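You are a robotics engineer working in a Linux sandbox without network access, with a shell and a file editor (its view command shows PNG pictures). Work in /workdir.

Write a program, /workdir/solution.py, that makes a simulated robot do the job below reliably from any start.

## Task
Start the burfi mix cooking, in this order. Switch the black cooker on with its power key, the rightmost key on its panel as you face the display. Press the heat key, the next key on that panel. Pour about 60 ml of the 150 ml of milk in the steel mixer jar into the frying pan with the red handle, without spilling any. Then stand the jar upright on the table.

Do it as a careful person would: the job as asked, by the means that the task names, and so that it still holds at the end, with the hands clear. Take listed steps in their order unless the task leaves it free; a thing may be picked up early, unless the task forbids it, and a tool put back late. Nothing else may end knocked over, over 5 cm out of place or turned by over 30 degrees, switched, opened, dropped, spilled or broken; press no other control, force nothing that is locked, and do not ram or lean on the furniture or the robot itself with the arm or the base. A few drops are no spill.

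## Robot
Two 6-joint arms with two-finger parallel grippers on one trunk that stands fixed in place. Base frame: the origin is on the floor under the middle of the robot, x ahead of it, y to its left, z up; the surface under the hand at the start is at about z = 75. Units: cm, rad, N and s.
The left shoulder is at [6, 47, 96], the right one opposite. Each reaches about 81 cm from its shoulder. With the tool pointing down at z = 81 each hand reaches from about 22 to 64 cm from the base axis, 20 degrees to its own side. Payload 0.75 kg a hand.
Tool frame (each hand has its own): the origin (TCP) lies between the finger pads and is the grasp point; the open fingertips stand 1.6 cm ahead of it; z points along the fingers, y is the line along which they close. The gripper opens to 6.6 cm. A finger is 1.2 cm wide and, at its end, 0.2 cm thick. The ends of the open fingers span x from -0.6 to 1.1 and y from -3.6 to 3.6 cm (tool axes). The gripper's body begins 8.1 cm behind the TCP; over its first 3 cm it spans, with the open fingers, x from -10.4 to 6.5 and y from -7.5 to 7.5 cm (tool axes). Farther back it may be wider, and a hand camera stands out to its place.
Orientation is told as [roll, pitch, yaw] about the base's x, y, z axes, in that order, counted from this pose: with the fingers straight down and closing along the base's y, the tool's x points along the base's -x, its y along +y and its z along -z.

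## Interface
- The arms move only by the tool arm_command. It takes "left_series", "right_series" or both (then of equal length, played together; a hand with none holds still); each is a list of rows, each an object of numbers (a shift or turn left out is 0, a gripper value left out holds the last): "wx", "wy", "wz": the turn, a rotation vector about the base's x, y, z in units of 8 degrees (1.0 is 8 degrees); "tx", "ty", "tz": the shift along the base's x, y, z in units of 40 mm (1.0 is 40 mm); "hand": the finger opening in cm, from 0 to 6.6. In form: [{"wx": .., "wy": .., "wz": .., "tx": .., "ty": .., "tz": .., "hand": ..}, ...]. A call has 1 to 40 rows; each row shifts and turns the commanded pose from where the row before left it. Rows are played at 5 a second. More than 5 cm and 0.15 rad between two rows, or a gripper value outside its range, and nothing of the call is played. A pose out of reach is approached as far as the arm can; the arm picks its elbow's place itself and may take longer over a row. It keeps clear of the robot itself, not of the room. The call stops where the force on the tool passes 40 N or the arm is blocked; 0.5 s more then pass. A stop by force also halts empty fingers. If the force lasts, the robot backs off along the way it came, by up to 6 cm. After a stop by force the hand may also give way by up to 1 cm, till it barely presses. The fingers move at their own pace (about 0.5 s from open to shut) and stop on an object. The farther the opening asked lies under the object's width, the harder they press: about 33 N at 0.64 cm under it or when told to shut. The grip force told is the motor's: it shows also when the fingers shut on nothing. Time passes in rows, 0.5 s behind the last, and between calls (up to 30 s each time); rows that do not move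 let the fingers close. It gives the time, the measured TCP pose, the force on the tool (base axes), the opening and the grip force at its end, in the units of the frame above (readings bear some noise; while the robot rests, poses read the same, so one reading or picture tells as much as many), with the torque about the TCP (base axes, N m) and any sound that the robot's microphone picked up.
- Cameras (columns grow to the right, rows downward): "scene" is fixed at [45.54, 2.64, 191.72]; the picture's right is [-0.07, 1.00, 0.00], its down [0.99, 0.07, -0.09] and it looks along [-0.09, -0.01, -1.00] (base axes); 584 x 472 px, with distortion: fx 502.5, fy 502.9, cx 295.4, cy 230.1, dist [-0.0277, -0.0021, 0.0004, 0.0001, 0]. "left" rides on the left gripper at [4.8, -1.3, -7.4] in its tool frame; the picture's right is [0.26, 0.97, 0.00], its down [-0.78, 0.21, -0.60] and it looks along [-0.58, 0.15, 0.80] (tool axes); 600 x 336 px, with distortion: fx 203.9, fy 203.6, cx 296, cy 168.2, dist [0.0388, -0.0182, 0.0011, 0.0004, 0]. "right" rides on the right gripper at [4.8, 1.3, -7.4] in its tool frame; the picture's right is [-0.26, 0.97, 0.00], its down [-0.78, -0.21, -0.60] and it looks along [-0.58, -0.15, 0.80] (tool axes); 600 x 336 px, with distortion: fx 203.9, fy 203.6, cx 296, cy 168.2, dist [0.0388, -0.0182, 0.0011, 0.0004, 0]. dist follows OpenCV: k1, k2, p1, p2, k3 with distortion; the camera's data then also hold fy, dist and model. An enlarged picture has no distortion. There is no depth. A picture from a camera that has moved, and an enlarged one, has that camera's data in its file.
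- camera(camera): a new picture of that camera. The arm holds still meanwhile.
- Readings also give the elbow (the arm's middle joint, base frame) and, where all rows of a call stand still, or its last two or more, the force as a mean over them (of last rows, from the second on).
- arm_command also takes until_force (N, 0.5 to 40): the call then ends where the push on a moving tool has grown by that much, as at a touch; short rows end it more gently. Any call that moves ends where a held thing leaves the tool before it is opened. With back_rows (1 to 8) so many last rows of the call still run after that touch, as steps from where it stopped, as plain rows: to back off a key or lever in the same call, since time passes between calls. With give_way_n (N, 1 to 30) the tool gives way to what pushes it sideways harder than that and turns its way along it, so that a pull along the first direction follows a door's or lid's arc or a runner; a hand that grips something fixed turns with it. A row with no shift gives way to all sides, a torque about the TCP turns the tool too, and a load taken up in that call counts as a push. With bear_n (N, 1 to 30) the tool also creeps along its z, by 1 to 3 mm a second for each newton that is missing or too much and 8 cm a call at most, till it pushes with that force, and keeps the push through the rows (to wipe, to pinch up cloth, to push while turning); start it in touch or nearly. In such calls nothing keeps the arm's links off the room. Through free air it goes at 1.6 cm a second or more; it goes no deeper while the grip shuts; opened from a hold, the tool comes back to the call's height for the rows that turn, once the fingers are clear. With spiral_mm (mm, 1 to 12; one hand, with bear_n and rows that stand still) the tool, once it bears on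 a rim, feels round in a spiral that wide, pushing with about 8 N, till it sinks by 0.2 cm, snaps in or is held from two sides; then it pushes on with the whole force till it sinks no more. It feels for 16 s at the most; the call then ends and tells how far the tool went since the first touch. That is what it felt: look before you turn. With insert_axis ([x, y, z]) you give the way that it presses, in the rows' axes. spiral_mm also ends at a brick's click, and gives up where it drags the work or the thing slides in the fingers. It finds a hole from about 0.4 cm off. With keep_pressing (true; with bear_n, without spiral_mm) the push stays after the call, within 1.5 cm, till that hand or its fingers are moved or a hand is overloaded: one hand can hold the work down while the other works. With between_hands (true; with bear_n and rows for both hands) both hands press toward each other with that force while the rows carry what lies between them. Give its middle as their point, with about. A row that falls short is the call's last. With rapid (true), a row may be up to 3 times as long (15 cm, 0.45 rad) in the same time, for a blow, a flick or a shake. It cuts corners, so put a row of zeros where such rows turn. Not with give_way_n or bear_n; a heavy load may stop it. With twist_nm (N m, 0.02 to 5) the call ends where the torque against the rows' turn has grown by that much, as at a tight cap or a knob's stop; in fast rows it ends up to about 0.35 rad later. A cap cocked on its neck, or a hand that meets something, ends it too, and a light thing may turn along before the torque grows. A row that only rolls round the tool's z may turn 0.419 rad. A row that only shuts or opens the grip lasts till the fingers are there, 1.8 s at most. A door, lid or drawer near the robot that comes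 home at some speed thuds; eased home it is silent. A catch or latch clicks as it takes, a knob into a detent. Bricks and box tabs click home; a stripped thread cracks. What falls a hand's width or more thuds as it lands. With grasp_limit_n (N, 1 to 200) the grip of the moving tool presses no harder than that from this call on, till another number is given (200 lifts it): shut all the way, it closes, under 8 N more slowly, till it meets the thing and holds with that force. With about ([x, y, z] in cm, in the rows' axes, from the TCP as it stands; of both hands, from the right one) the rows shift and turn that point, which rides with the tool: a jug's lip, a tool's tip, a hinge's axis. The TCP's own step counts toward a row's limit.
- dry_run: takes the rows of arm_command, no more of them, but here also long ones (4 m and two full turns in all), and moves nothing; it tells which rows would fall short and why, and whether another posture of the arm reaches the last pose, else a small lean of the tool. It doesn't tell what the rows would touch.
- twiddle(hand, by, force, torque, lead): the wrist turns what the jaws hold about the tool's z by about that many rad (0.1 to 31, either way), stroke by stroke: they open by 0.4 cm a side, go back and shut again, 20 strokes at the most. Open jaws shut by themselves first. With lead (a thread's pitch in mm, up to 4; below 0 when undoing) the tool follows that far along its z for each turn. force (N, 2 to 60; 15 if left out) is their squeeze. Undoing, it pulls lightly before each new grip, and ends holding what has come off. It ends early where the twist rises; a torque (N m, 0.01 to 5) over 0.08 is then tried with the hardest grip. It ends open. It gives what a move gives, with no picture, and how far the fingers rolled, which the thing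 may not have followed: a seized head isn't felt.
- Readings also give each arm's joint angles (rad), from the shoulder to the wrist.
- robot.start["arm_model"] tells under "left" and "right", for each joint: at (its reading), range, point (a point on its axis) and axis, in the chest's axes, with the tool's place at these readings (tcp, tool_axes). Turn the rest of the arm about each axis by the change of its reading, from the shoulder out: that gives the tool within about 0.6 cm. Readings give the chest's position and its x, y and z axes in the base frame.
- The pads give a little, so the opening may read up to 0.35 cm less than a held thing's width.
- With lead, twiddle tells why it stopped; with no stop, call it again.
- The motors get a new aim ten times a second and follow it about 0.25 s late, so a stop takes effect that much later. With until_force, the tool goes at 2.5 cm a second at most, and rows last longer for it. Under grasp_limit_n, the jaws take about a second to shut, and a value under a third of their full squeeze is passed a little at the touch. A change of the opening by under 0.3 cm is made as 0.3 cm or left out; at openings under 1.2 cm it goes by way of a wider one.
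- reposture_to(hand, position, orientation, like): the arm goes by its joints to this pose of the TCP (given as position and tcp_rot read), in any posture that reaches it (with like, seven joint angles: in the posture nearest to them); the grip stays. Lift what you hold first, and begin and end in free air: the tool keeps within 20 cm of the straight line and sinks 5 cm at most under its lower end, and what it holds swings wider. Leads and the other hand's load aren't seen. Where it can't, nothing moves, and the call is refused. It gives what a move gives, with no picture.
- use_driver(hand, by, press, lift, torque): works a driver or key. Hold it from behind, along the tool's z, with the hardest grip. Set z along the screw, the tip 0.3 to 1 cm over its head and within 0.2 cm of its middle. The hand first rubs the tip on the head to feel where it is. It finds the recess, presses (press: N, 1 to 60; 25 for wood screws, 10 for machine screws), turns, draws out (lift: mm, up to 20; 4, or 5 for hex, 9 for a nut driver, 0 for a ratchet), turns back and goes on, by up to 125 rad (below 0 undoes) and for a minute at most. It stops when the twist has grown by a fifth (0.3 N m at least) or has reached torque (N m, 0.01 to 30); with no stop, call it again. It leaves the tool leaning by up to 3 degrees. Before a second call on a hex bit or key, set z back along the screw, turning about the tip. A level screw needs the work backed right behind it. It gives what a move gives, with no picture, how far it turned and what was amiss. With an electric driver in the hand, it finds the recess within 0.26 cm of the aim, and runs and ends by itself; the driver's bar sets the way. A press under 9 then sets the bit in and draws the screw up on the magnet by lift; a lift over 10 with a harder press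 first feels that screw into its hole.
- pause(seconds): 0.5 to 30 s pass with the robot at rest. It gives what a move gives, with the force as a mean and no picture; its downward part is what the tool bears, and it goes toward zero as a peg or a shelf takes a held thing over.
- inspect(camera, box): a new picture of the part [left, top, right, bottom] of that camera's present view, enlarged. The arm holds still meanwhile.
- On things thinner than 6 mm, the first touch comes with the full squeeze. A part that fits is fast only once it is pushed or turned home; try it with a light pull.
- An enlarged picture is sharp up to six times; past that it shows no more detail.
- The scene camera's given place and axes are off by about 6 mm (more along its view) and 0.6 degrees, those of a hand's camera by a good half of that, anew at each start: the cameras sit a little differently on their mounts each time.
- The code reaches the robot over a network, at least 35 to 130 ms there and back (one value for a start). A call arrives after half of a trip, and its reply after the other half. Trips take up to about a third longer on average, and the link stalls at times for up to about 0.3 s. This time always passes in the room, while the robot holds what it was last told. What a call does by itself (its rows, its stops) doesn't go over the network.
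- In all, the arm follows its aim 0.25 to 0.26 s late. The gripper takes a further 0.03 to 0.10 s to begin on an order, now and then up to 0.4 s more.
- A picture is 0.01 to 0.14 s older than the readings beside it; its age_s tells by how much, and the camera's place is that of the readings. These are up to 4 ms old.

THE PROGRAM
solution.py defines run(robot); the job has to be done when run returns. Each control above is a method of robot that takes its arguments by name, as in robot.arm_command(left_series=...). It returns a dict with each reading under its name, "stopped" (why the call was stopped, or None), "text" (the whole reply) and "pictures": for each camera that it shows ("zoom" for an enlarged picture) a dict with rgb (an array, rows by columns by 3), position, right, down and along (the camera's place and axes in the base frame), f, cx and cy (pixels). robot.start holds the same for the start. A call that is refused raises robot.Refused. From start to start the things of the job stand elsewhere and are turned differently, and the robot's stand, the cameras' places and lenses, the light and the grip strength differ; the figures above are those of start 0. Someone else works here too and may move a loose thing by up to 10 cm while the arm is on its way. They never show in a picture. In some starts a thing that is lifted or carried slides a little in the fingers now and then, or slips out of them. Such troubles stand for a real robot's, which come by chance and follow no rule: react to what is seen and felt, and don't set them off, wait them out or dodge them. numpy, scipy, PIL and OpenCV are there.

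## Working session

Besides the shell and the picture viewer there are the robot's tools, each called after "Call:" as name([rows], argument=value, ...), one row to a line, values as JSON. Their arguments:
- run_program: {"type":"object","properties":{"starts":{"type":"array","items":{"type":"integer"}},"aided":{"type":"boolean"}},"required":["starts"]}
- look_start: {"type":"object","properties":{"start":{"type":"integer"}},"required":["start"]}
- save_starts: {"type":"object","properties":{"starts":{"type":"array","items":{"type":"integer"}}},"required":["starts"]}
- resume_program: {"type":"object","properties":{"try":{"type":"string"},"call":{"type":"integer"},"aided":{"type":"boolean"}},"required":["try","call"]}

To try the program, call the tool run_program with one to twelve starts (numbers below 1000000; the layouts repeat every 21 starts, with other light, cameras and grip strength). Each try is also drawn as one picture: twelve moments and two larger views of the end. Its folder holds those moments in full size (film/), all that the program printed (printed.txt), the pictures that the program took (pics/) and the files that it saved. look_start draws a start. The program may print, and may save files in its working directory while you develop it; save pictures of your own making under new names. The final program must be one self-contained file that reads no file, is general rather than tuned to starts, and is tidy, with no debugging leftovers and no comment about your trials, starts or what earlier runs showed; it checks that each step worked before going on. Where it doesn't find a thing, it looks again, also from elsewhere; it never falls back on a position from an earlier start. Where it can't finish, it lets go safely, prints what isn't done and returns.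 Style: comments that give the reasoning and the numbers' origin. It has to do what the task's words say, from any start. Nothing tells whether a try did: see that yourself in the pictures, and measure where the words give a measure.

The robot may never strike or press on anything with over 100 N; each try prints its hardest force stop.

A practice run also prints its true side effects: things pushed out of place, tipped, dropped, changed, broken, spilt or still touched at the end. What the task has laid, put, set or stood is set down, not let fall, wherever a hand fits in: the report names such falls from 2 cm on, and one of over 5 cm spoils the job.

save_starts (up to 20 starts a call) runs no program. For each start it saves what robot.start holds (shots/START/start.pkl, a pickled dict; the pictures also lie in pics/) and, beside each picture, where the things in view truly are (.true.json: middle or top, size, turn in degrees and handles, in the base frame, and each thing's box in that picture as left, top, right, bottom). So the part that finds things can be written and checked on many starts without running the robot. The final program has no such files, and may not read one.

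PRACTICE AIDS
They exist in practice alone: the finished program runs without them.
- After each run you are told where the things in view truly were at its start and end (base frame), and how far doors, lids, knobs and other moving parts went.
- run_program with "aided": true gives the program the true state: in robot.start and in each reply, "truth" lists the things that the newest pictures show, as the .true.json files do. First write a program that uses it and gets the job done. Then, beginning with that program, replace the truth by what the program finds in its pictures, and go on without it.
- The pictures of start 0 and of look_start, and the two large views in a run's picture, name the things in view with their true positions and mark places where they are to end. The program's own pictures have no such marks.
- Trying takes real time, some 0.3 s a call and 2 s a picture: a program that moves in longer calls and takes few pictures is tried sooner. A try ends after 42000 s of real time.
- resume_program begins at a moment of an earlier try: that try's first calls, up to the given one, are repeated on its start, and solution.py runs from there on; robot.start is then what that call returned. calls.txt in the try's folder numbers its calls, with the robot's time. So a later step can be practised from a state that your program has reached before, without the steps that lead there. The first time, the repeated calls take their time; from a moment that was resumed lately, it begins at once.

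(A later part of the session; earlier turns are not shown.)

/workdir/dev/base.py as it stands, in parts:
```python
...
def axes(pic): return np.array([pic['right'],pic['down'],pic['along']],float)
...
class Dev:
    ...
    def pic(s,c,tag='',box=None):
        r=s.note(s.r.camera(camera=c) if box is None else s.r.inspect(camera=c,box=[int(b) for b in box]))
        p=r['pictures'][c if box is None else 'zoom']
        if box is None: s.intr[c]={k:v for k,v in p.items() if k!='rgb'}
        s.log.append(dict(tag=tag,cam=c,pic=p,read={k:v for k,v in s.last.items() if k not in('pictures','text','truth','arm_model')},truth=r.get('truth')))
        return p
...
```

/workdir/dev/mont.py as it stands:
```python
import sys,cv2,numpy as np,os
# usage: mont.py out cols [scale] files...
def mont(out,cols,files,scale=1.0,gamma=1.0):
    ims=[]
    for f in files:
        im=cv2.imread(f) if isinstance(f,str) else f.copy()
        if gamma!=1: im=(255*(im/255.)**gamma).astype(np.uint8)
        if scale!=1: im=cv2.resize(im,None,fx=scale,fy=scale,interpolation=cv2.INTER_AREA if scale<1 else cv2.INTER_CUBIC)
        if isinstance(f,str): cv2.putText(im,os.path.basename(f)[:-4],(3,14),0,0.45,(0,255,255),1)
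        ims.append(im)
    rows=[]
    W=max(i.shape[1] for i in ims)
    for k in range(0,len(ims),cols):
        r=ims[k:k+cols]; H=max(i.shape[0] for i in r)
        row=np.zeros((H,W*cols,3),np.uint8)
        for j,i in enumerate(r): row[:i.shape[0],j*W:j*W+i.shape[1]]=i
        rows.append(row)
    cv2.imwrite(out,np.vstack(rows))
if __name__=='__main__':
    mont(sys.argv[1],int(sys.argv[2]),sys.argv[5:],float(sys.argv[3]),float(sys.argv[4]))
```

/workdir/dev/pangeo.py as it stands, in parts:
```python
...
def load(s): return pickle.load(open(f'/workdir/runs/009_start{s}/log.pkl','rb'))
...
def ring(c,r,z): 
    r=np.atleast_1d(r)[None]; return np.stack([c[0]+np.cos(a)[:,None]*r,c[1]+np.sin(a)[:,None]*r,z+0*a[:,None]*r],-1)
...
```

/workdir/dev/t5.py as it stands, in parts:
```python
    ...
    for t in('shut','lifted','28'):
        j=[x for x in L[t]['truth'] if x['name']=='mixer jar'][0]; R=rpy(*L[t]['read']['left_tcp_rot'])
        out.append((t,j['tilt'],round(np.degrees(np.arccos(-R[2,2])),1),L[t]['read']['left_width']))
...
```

View /workdir/view/a.png

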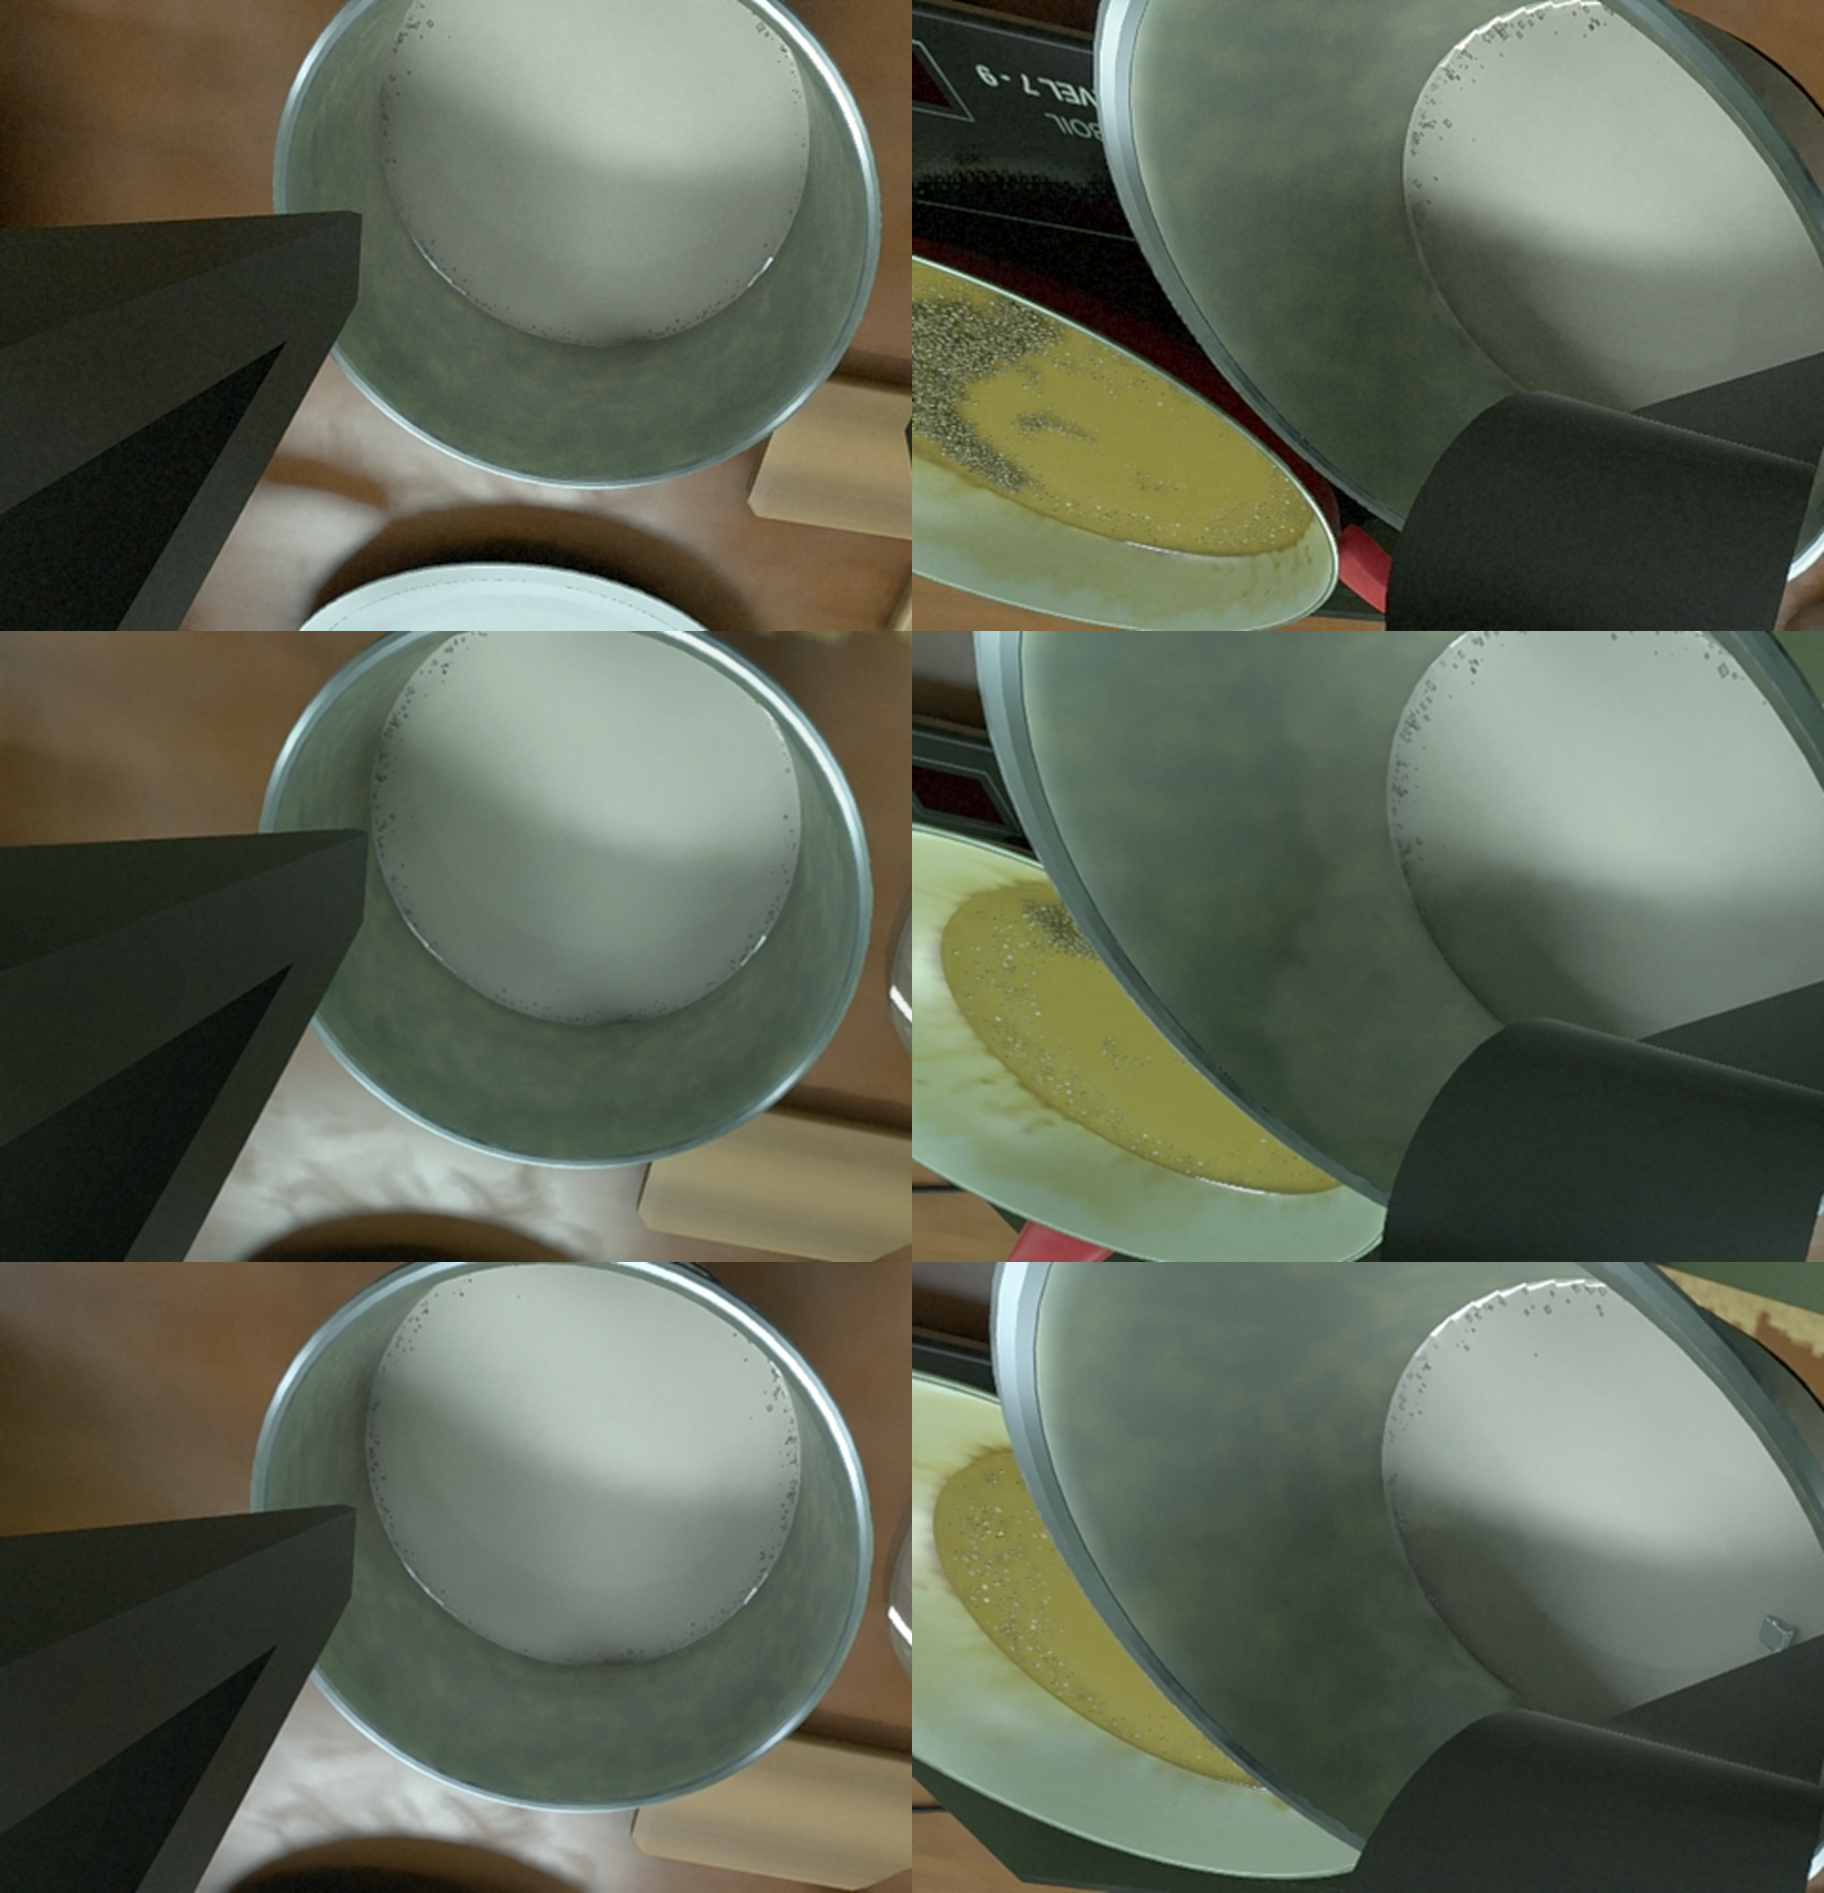

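```bash
cd /workdir/dev; cat > vis.py <<'EOF'
import numpy as np, cv2
from scipy.spatial.transform import Rotation
def turn(v): return Rotation.from_rotvec(v).as_matrix()
def unit(v): return v/np.linalg.norm(v,axis=-1,keepdims=True)
UP=np.array([0,0,1.])
class View:
    def __init__(self, pic):
        self.rgb=pic['rgb'].astype(np.float32)
        self.size=np.array(self.rgb.shape[1::-1])
        self.place=np.array(pic['position'],float)
        self.axes=np.array([pic['right'],pic['down'],pic['along']],float)
        self.f=np.array([pic['f'],pic.get('fy',pic['f'])]); self.centre=np.array([pic['cx'],pic['cy']])
        self.dist=pic.get('dist',[0]*5)
    def pixel(self,points):
        c=(np.asarray(points,float)-self.place)@self.axes.T
        z=np.maximum(c[...,2],1e-3); x,y=np.clip(c[...,0]/z,-2,2),np.clip(c[...,1]/z,-2,2)
        k1,k2,p1,p2,k3=self.dist; r=x*x+y*y; q=np.minimum(r,3); g=1+k1*q+k2*q*q+k3*q**3
        return self.centre+self.f*np.stack([x*g+2*p1*x*y+p2*(r+2*x*x),y*g+p1*(r+2*y*y)+2*p2*x*y],-1)
    def holds(self,px,margin=2): return np.all((px>=margin)&(px<=self.size-1-margin),axis=-1)
def sample(image,px):
    px=px.astype(np.float32)
    return cv2.remap(image,px[...,0],px[...,1],cv2.INTER_LINEAR,borderMode=cv2.BORDER_REPLICATE)
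CHROMA=3.
def tones(rgb):
    s=np.sqrt(rgb+10); r,g,b=s[...,0],s[...,1],s[...,2]
    return np.dstack([(r+g+b)/3,CHROMA*(r-g)/1.4,CHROMA*(r+g-2*b)/2.4])
def normals(px):
    t=unit(np.gradient(px,axis=-2)+1e-9)
    return np.stack([t[...,1],-t[...,0]],-1)
DBG={}
def fit_outline(view,outline,x,spread,blurs,floor=.06):
    """outline(x) -> pixels (curves, points, 2) and which of them can be seen"""
    rng=np.random.default_rng(0); image=tones(view.rgb); x=np.array(x,float); start=x.copy(); spread=np.array(spread,float)
    cov=np.diag(spread**2)
    for blur in blurs:
        px,seen=outline(x); n=normals(px); seen=seen&view.holds(px)
        if seen.sum()<20: return x,0.
        J=np.stack([((outline(x+d)[0]-px)*n).sum(-1)/d.sum() for d in np.diag(spread*.01)],-1)
        step=blur/2; reach=min(3*np.sqrt(np.percentile(((J@cov)*J).sum(-1)[seen],90))+3*blur,30*blur)
        s=np.arange(-int(reach/step),int(reach/step)+1)*step
        smooth=cv2.GaussianBlur(image,(0,0),blur*.7); table=[]
        for p,m in zip(px,n):
            at=p[:,None]+m[:,None]*s[:,None]
            g=np.gradient(sample(smooth,at),axis=1)*2
            g=np.linalg.norm(cv2.GaussianBlur(g,(1,7),0,sigmaY=1.2),axis=-1)
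            table.append(np.where(view.holds(at),g/(cv2.GaussianBlur(g,(25,1),5)+floor),.3))
        DBG.update(table=np.array(table),seen=seen,step=step,px=px,n=n,s=s)
        table=np.array(table,np.float32)[seen]; J=J[seen]/step; rows=np.arange(len(J))[None].astype(np.float32)
        mean=np.zeros(len(x)); c=cov
        for count in(2500,600,400,300,200,200):
            d=rng.multivariate_normal(mean,c,count); d[0]=mean
            cols=(d@J.T+len(s)//2).astype(np.float32)
            score=cv2.remap(table,cols,np.broadcast_to(rows,cols.shape),cv2.INTER_LINEAR).mean(1)
            score-=.004*(((x+d-start)/spread)**2).sum(1)
            best=d[np.argsort(-score)[:20]]; mean=best[:8].mean(0); c=1.3*(best-mean).T@(best-mean)/20+.02*c
        x=x+mean
        info=J.T@J/len(J)/(1.5**2)+np.diag(spread**-2)*len(x)
        cov=np.linalg.inv(info)*2
    return x,float(score.max())
RIM_R,BEAD=4.88,.17
WALL_R,DEPTH=4.75,6.8
ANG=np.linspace(0,2*np.pi,160,endpoint=False); RING=np.c_[np.cos(ANG),np.sin(ANG),0*ANG]
def fit_rim(view,centre,axes,shift,lean,blurs=(5,2.5,1.4,1.)):
    def pose(x): return centre+x[:3],axes@turn([x[3],x[4],0])
    def outline(x):
        c,A=pose(x); P=c+RIM_R*RING@A.T
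        out=unit(np.cross(np.cross(A[:,2],RING@A.T),P-view.place))
        return view.pixel(np.array([P+BEAD*out,P-BEAD*out])),np.ones((2,len(P)),bool)
    x,q=fit_outline(view,outline,np.zeros(5),[shift]*3+[lean]*2,blurs); DBG['rim']=outline(x)[0]
    return *pose(x),q
def shore(level,slope,R=None):
    P=(R or WALL_R)*RING; z=level+P[:,:2]@slope; dry=np.maximum(-DEPTH-z,0)
    return np.c_[P[:,:2]+np.outer(dry,slope/(slope@slope+1e-9)),z+dry]
def fit_milk(view,centre,axes,level,slope,dl,ds,blurs=(3,1.6,1.)):
    eye=(view.place-centre)@axes
    def outline(x):
        P=shore(x[0],x[1:3],x[3] if len(x)>3 else None); mouth=P+(eye-P)*(-P[:,2:]/(eye[2]-P[:,2:]))
        return view.pixel(centre+P@axes.T)[None],(np.hypot(*mouth[:,:2].T)<WALL_R-.25)[None]
    free=DBG.get('freeR')
    x,q=fit_outline(view,outline,np.r_[level,slope,[WALL_R]*bool(free)],[dl,ds,ds]+[.1]*bool(free),blurs); DBG['milk']=outline(x)
    return x,q
GR=np.array([(x,y) for x in np.linspace(-1,1,61) for y in np.linspace(-1,1,61) if x*x+y*y<=1])
def volume(level,slope): return np.pi*WALL_R**2*np.maximum(level+DEPTH+WALL_R*GR@slope,0).mean()
EOF
cat > tv.py <<'EOF'
from kin import *
from mont import mont
import vis,time
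from vis import *
def logs(run): return pickle.load(open(f'/workdir/runs/{run}/log.pkl','rb'))
def draw(l,tag,curves,g=.7,w=600):
    im=(255*(l['pic']['rgb'][:,:w,::-1]/255.)**g).astype(np.uint8).copy()
    for px,col in curves:
        for p in px.reshape(-1,2)[::2]:
            if np.all(abs(p)<2000): cv2.circle(im,(int(p[0]*16),int(p[1]*16)),8,col,-1,cv2.LINE_AA,4)
    cv2.putText(im,tag,(3,14),0,.5,(0,255,255),1); return im
def jar(l): return [t for t in l['truth'] if t['name']=='mixer jar'][0]
EOF
cat > t6.py <<'EOF'
from tv import *
ims=[]; DBG['freeR']=True
for s in (0,2,9,10,13,14,17,19):
    L={l['tag']:l for l in logs(f'009_start{s}')}
    for t in('jar 1','jar 2'):
        l=L[t]; v=View(l['pic']); top=np.array(jar(l)['centre'])+[0,0,4.93]; t0=time.time()
        c,A,q=fit_rim(v,top,np.eye(3),.8,.05,(8,4,2,1.2,1))
        x,qm=fit_milk(v,c,A,-4.6,[0,0],.4,.01)
        print(s,t,(c-top).round(2),np.degrees(A[:2,2]).round(1),round(q,2),'milk',x.round(3),round(qm,2),round(time.time()-t0,2))
        px,seen=DBG['milk']; ims.append(draw(l,f'{s} {t}',[(DBG['rim'],(0,0,255)),(px[seen],(255,0,255))],w=480))
mont('/workdir/view/a.png',4,ims)
EOF
python3 t6.py
```

```text
0 jar 1 [-1.99 -0.25  0.26] [4.8 2. ] 1.22 milk [-4.488 -0.01  -0.005  4.442] 1.6 0.11
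0 jar 2 [-1.04 -0.07  0.31] [4.1 2.1] 1.02 milk [-4.491 -0.005 -0.002  4.444] 1.67 0.09
2 jar 1 [-0.42 -0.05  0.67] [0.  0.6] 1.23 milk [-4.413 -0.008  0.007  4.413] 1.61 0.11
2 jar 2 [-0.32 -0.04  0.5 ] [0.3 1. ] 1.03 milk [-4.415 -0.005  0.021  4.42 ] 1.64 0.09
9 jar 1 [-0.33 -0.11  0.89] [0.5 0.7] 1.24 milk [-4.518 -0.009  0.011  4.45 ] 1.69 0.09
9 jar 2 [-0.16 -0.06  0.78] [0.8 1.1] 1.06 milk [-4.476  0.003  0.026  4.436] 1.66 0.09
10 jar 1 [-0.98 -1.77  1.34] [0.5 3.6] 1.17 milk [-4.404 -0.006  0.007  4.413] 1.54 0.09
10 jar 2 [-0.61 -1.14  1.18] [0.4 3.9] 0.95 milk [-4.396  0.001  0.035  4.412] 1.45 0.09
13 jar 1 [-0.23 -1.11  0.78] [-1.1  1.5] 1.22 milk [-4.478 -0.008 -0.007  4.44 ] 1.79 0.1
13 jar 2 [-0.22 -0.68  0.56] [-0.1  0.7] 1.02 milk [-4.091 -0.002 -0.041  4.339] 1.48 0.09
14 jar 1 [-0.81  0.02  0.81] [1.1 0.7] 1.26 milk [-4.454 -0.003  0.002  4.429] 1.9 0.09
14 jar 2 [-0.5  -0.04  0.71] [1.  0.5] 1.07 milk [-4.525 -0.001 -0.008  4.451] 1.98 0.1
17 jar 1 [ 1.64 -0.2   0.35] [-5.1 -2.8] 1.26 milk [-4.484 -0.006  0.004  4.436] 1.58 0.09
17 jar 2 [ 0.68 -0.17 -0.17] [-4.2 -2.9] 1.17 milk [-4.379  0.001  0.014  4.408] 1.63 0.09
19 jar 1 [ 0.84 -1.28  0.97] [-3.7  1.5] 1.24 milk [-4.449 -0.013 -0.001  4.439] 1.8 0.08
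19 jar 2 [ 0.39 -0.84  0.6 ] [-3.3  1.4] 1.13 milk [-4.424  0.008  0.011  4.42 ] 1.79 0.09
```

View /workdir/view/a.png

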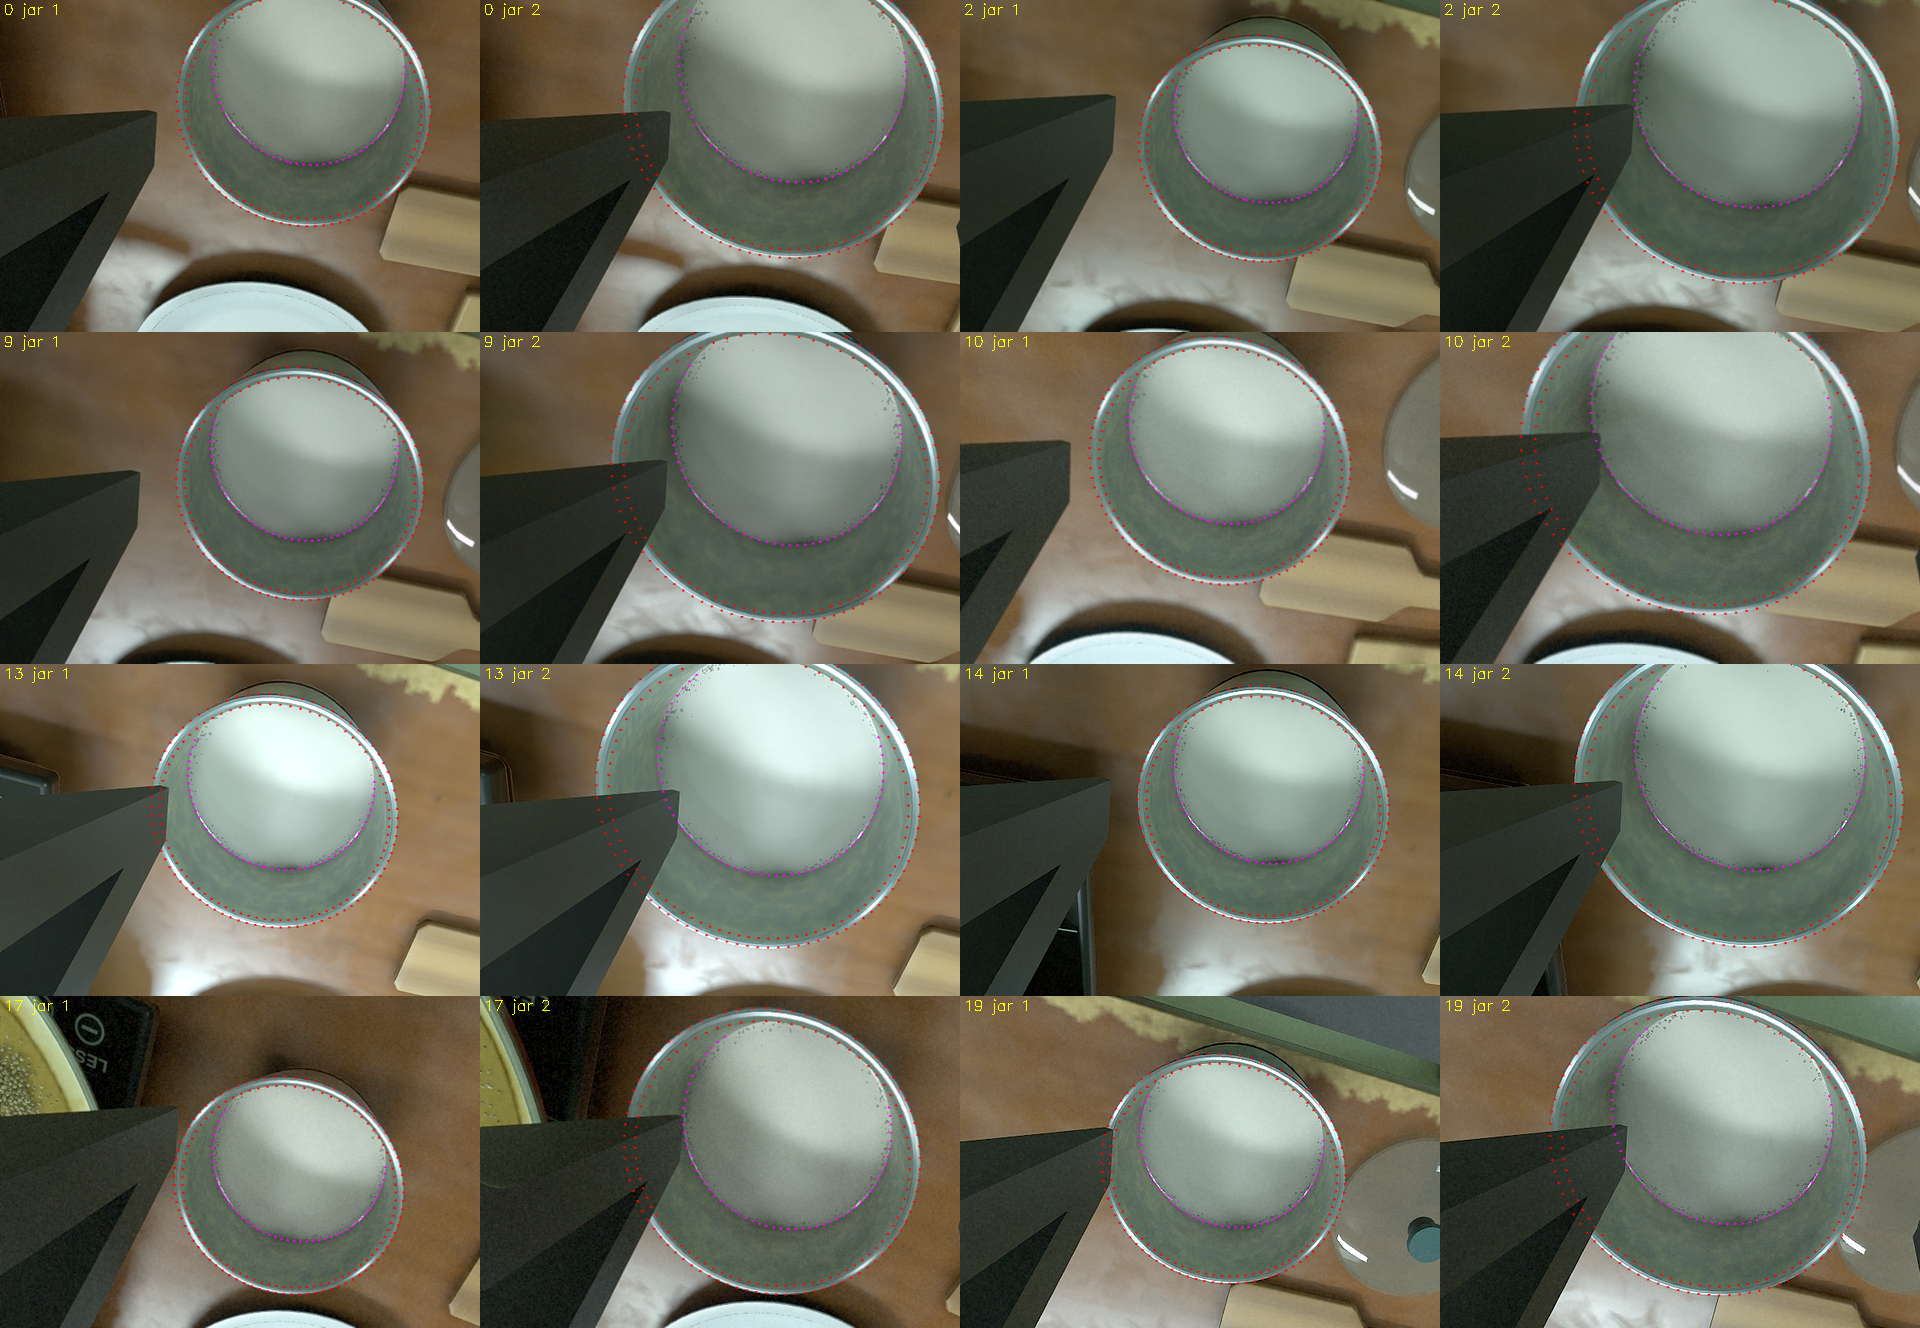

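```bash
cd /workdir/dev; cat > t7.py <<'EOF'
from tv import *
ims=[]
def strip(v,c,A,l):
    a=np.linspace(0,2*np.pi,900); ring=np.c_[np.cos(a),np.sin(a),0*a]
    P=c+vis.RIM_R*ring@A.T; out=unit(np.cross(np.cross(A[:,2],ring@A.T),P-v.place))
    s=np.linspace(-.6,.4,101); px=v.pixel(P[None]+s[:,None,None]*out[None])
    im=sample(v.rgb,px); im[~v.holds(px)]=0; im=(255*(im[...,::-1]/255)**.7).astype(np.uint8).copy()
    for y in(43,77): im[y,::6]=(0,0,255)
    return im
for run,tags in (('009_start13',('jar 2','above','down')),('009_start2',('jar 2','above','down')),('011_start1',('jar 1','above','down')),('011_start0',('jar 1','above','down')),('011_start2',('jar 1','above'))):
    L={l['tag']:l for l in logs(run)}
    for t in tags:
        l=L[t]; v=View(l['pic']); top=np.array(jar(l)['centre'])+[0,0,4.93]
        c,A,q=fit_rim(v,top,np.eye(3),.8,.05,(10,5,2.5,1.4,1))
        print(run,t,(c-top).round(2),np.degrees(A[:2,2]).round(1),round(q,2),'eye',((v.place-c)@A).round(1))
        im=strip(v,c,A,l); cv2.putText(im,run+t,(3,14),0,.5,(0,255,255),1); ims.append(im)
mont('/workdir/view/a.png',1,ims,1.3)
EOF
python3 t7.py
```

```text
009_start13 jar 2 [-0.23 -0.68  0.56] [-0.1  0.8] 1.02 eye [-6.7  0.4 13.9]
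009_start13 above [-0.3  -0.39  0.73] [-2.2 -0.8] 1.06 eye [-4.2  4.2 10.8]
009_start13 down [-0.35 -0.19  0.42] [-3.2 -1.6] 1.01 eye [-4.2  4.1  5.9]
009_start2 jar 2 [-0.32 -0.05  0.5 ] [0.3 0.8] 1.03 eye [-6.9 -0.3 13.6]
009_start2 above [-0.18  0.01  0.44] [-0.1  0.2] 1.05 eye [-5.   3.6 10.7]
009_start2 down [-0.18  0.02  0.27] [-1.4  0.1] 1.0 eye [-4.8  3.6  5.7]
011_start1 jar 1 [ 1.01  1.66 -0.21] [-1.9 -2.8] 1.17 eye [-1.7 -0.1 20. ]
011_start1 above [ 0.35  1.3  -0.53] [-3.3 -1. ] 1.08 eye [-1.1  2.6 14.4]
011_start1 down [-0.01  0.76 -0.56] [-1.9 -3.6] 1.03 eye [-1.2  3.5  8. ]
011_start0 jar 1 [-0.77 -1.15  1.45] [ 2.  -1.4] 1.02 eye [ 0.   2.4 17.8]
011_start0 above [-0.14 -0.77  1.27] [2.8 3.3] 1.03 eye [-1.2  4.  13. ]
011_start0 down [ 0.31 -0.25 -0.03] [-4.3 -1.1] 0.77 eye [-0.   4.1  7.5]
011_start2 jar 1 [-0.15  0.08  0.63] [-1.3 -0.4] 1.05 eye [ 0.1  1.  19.1]
011_start2 above [-0.09  0.06  0.47] [-0.6 -1.2] 1.06 eye [-0.3  4.1 12.6]
```

View /workdir/view/a.png

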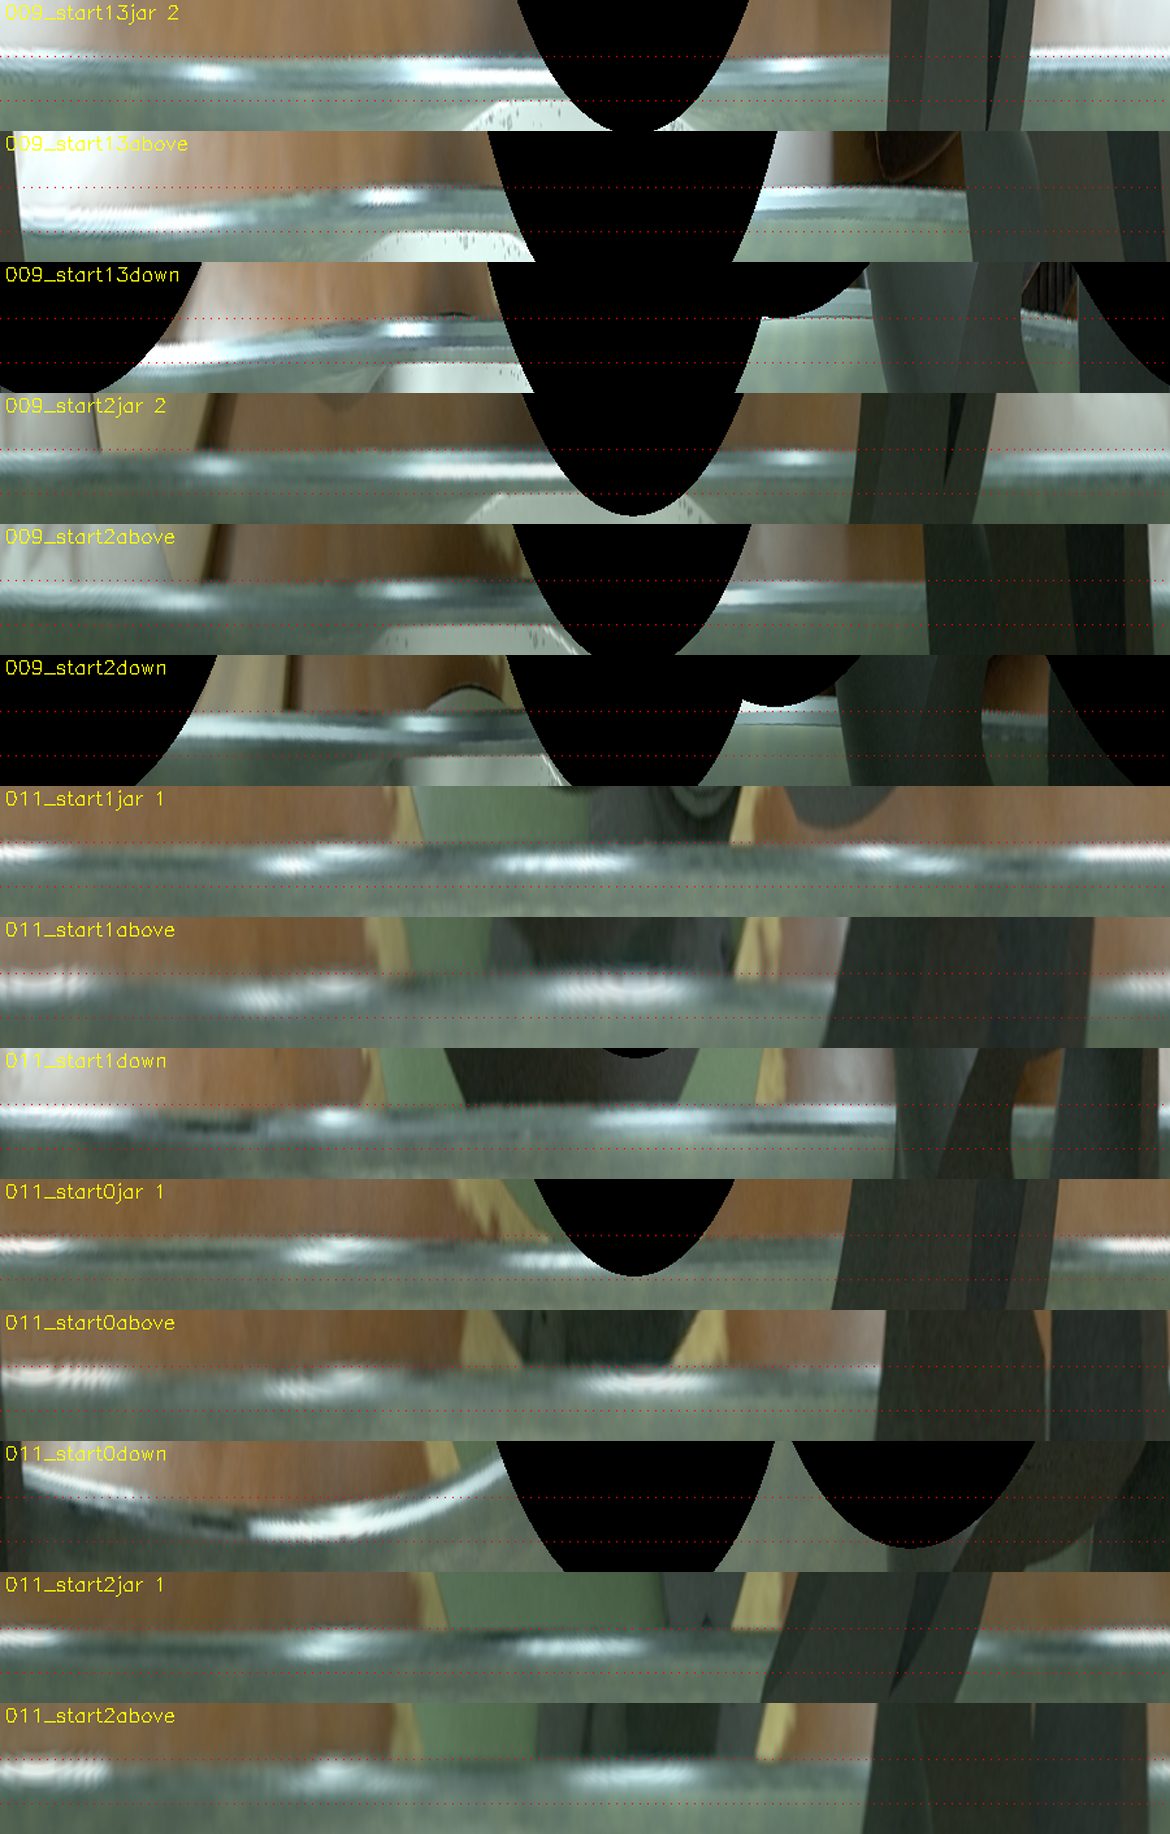

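```bash
cd /workdir/dev; sed -i 's/^RIM_R,BEAD=.*/RIM_R,BEAD=4.94,.11/' vis.py; cat > t8.py <<'EOF'
from tv import *
data=[]
for run in [f'009_start{s}' for s in (0,2,9,10,13,14,17,19)]:
    L={l['tag']:l for l in logs(run)}
    for t in ('jar 2','above','down'):
        l=L[t]; v=View(l['pic']); top=np.array(jar(l)['centre'])+[0,0,4.99]
        c,A,q=fit_rim(v,top,np.eye(3),.8,.05,(10,5,2.5,2.5,1.4,1)); data.append((run,t,v,c,A,q,top))
        print(run,t,(c-top).round(2),np.degrees(A[:2,2]).round(1),round(q,2))
for b in (.07,.08,.09,.1,.11,.12,.13):
    vis.BEAD=b; vis.RIM_R=5.05-b
    print(b,np.mean([fit_rim(v,c,A,.3,.03,(2,1.2,1))[2] for _,_,v,c,A,q,_ in data]).round(3))
EOF
python3 t8.py; sed -i 's/for y in(43,77)/for y in(49,71)/' t7.py; python3 t7.py >/dev/null
```

```text
009_start0 jar 2 [-1.05 -0.07  0.26] [3.9 2.4] 1.32
009_start0 above [-0.5  -0.13  0.5 ] [2.9 1.2] 1.19
009_start0 down [0.08 0.28 0.36] [3.  1.8] 1.21
009_start2 jar 2 [-0.32 -0.06  0.43] [-0.1  0.7] 1.3
009_start2 above [-0.22 -0.03  0.4 ] [-0.7 -0.7] 1.14
009_start2 down [-0.24  0.    0.33] [-0.3 -0.1] 1.27
009_start9 jar 2 [-0.17 -0.07  0.73] [0.5 1.2] 1.32
009_start9 above [-0.03 -0.13  0.78] [-0.6  0.2] 1.18
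009_start9 down [0.08 0.04 0.59] [-1.2 -0.3] 1.12
009_start10 jar 2 [-0.63 -1.18  1.09] [-0.6  3.3] 1.22
009_start10 above [-0.18 -0.91  1.19] [-1.6  2.2] 1.12
009_start10 down [-0.09 -0.4  -0.37] [  5.7 -11.4] 0.77
009_start13 jar 2 [-0.22 -0.68  0.5 ] [-0.5  1.1] 1.28
009_start13 above [-0.32 -0.43  0.52] [-2.4  0.6] 1.22
009_start13 down [-0.37 -0.22  0.36] [-1.9  1.5] 1.31
009_start14 jar 2 [-0.51 -0.04  0.63] [0.5 0.6] 1.38
009_start14 above [-0.13 -0.1   0.72] [0.  0.4] 1.24
009_start14 down [0.03 0.07 0.63] [0.6 0.3] 1.28
009_start17 jar 2 [ 0.68 -0.17 -0.29] [-5.  -2.6] 1.39
009_start17 above [-0.35  0.18 -0.77] [-4.4 -3.9] 1.28
009_start17 down [-0.86 -0.15 -0.91] [-1.8  0.7] 1.05
009_start19 jar 2 [ 0.38 -0.86  0.55] [-3.7  1.4] 1.36
009_start19 above [ 0.26 -0.4   0.42] [-2.8 -0.7] 1.22
009_start19 down [-0.27 -0.3   0.27] [-4.   0.5] 1.32
0.07 1.149
0.08 1.173
0.09 1.225
0.1 1.246
0.11 1.249
0.12 1.263
0.13 1.222
```

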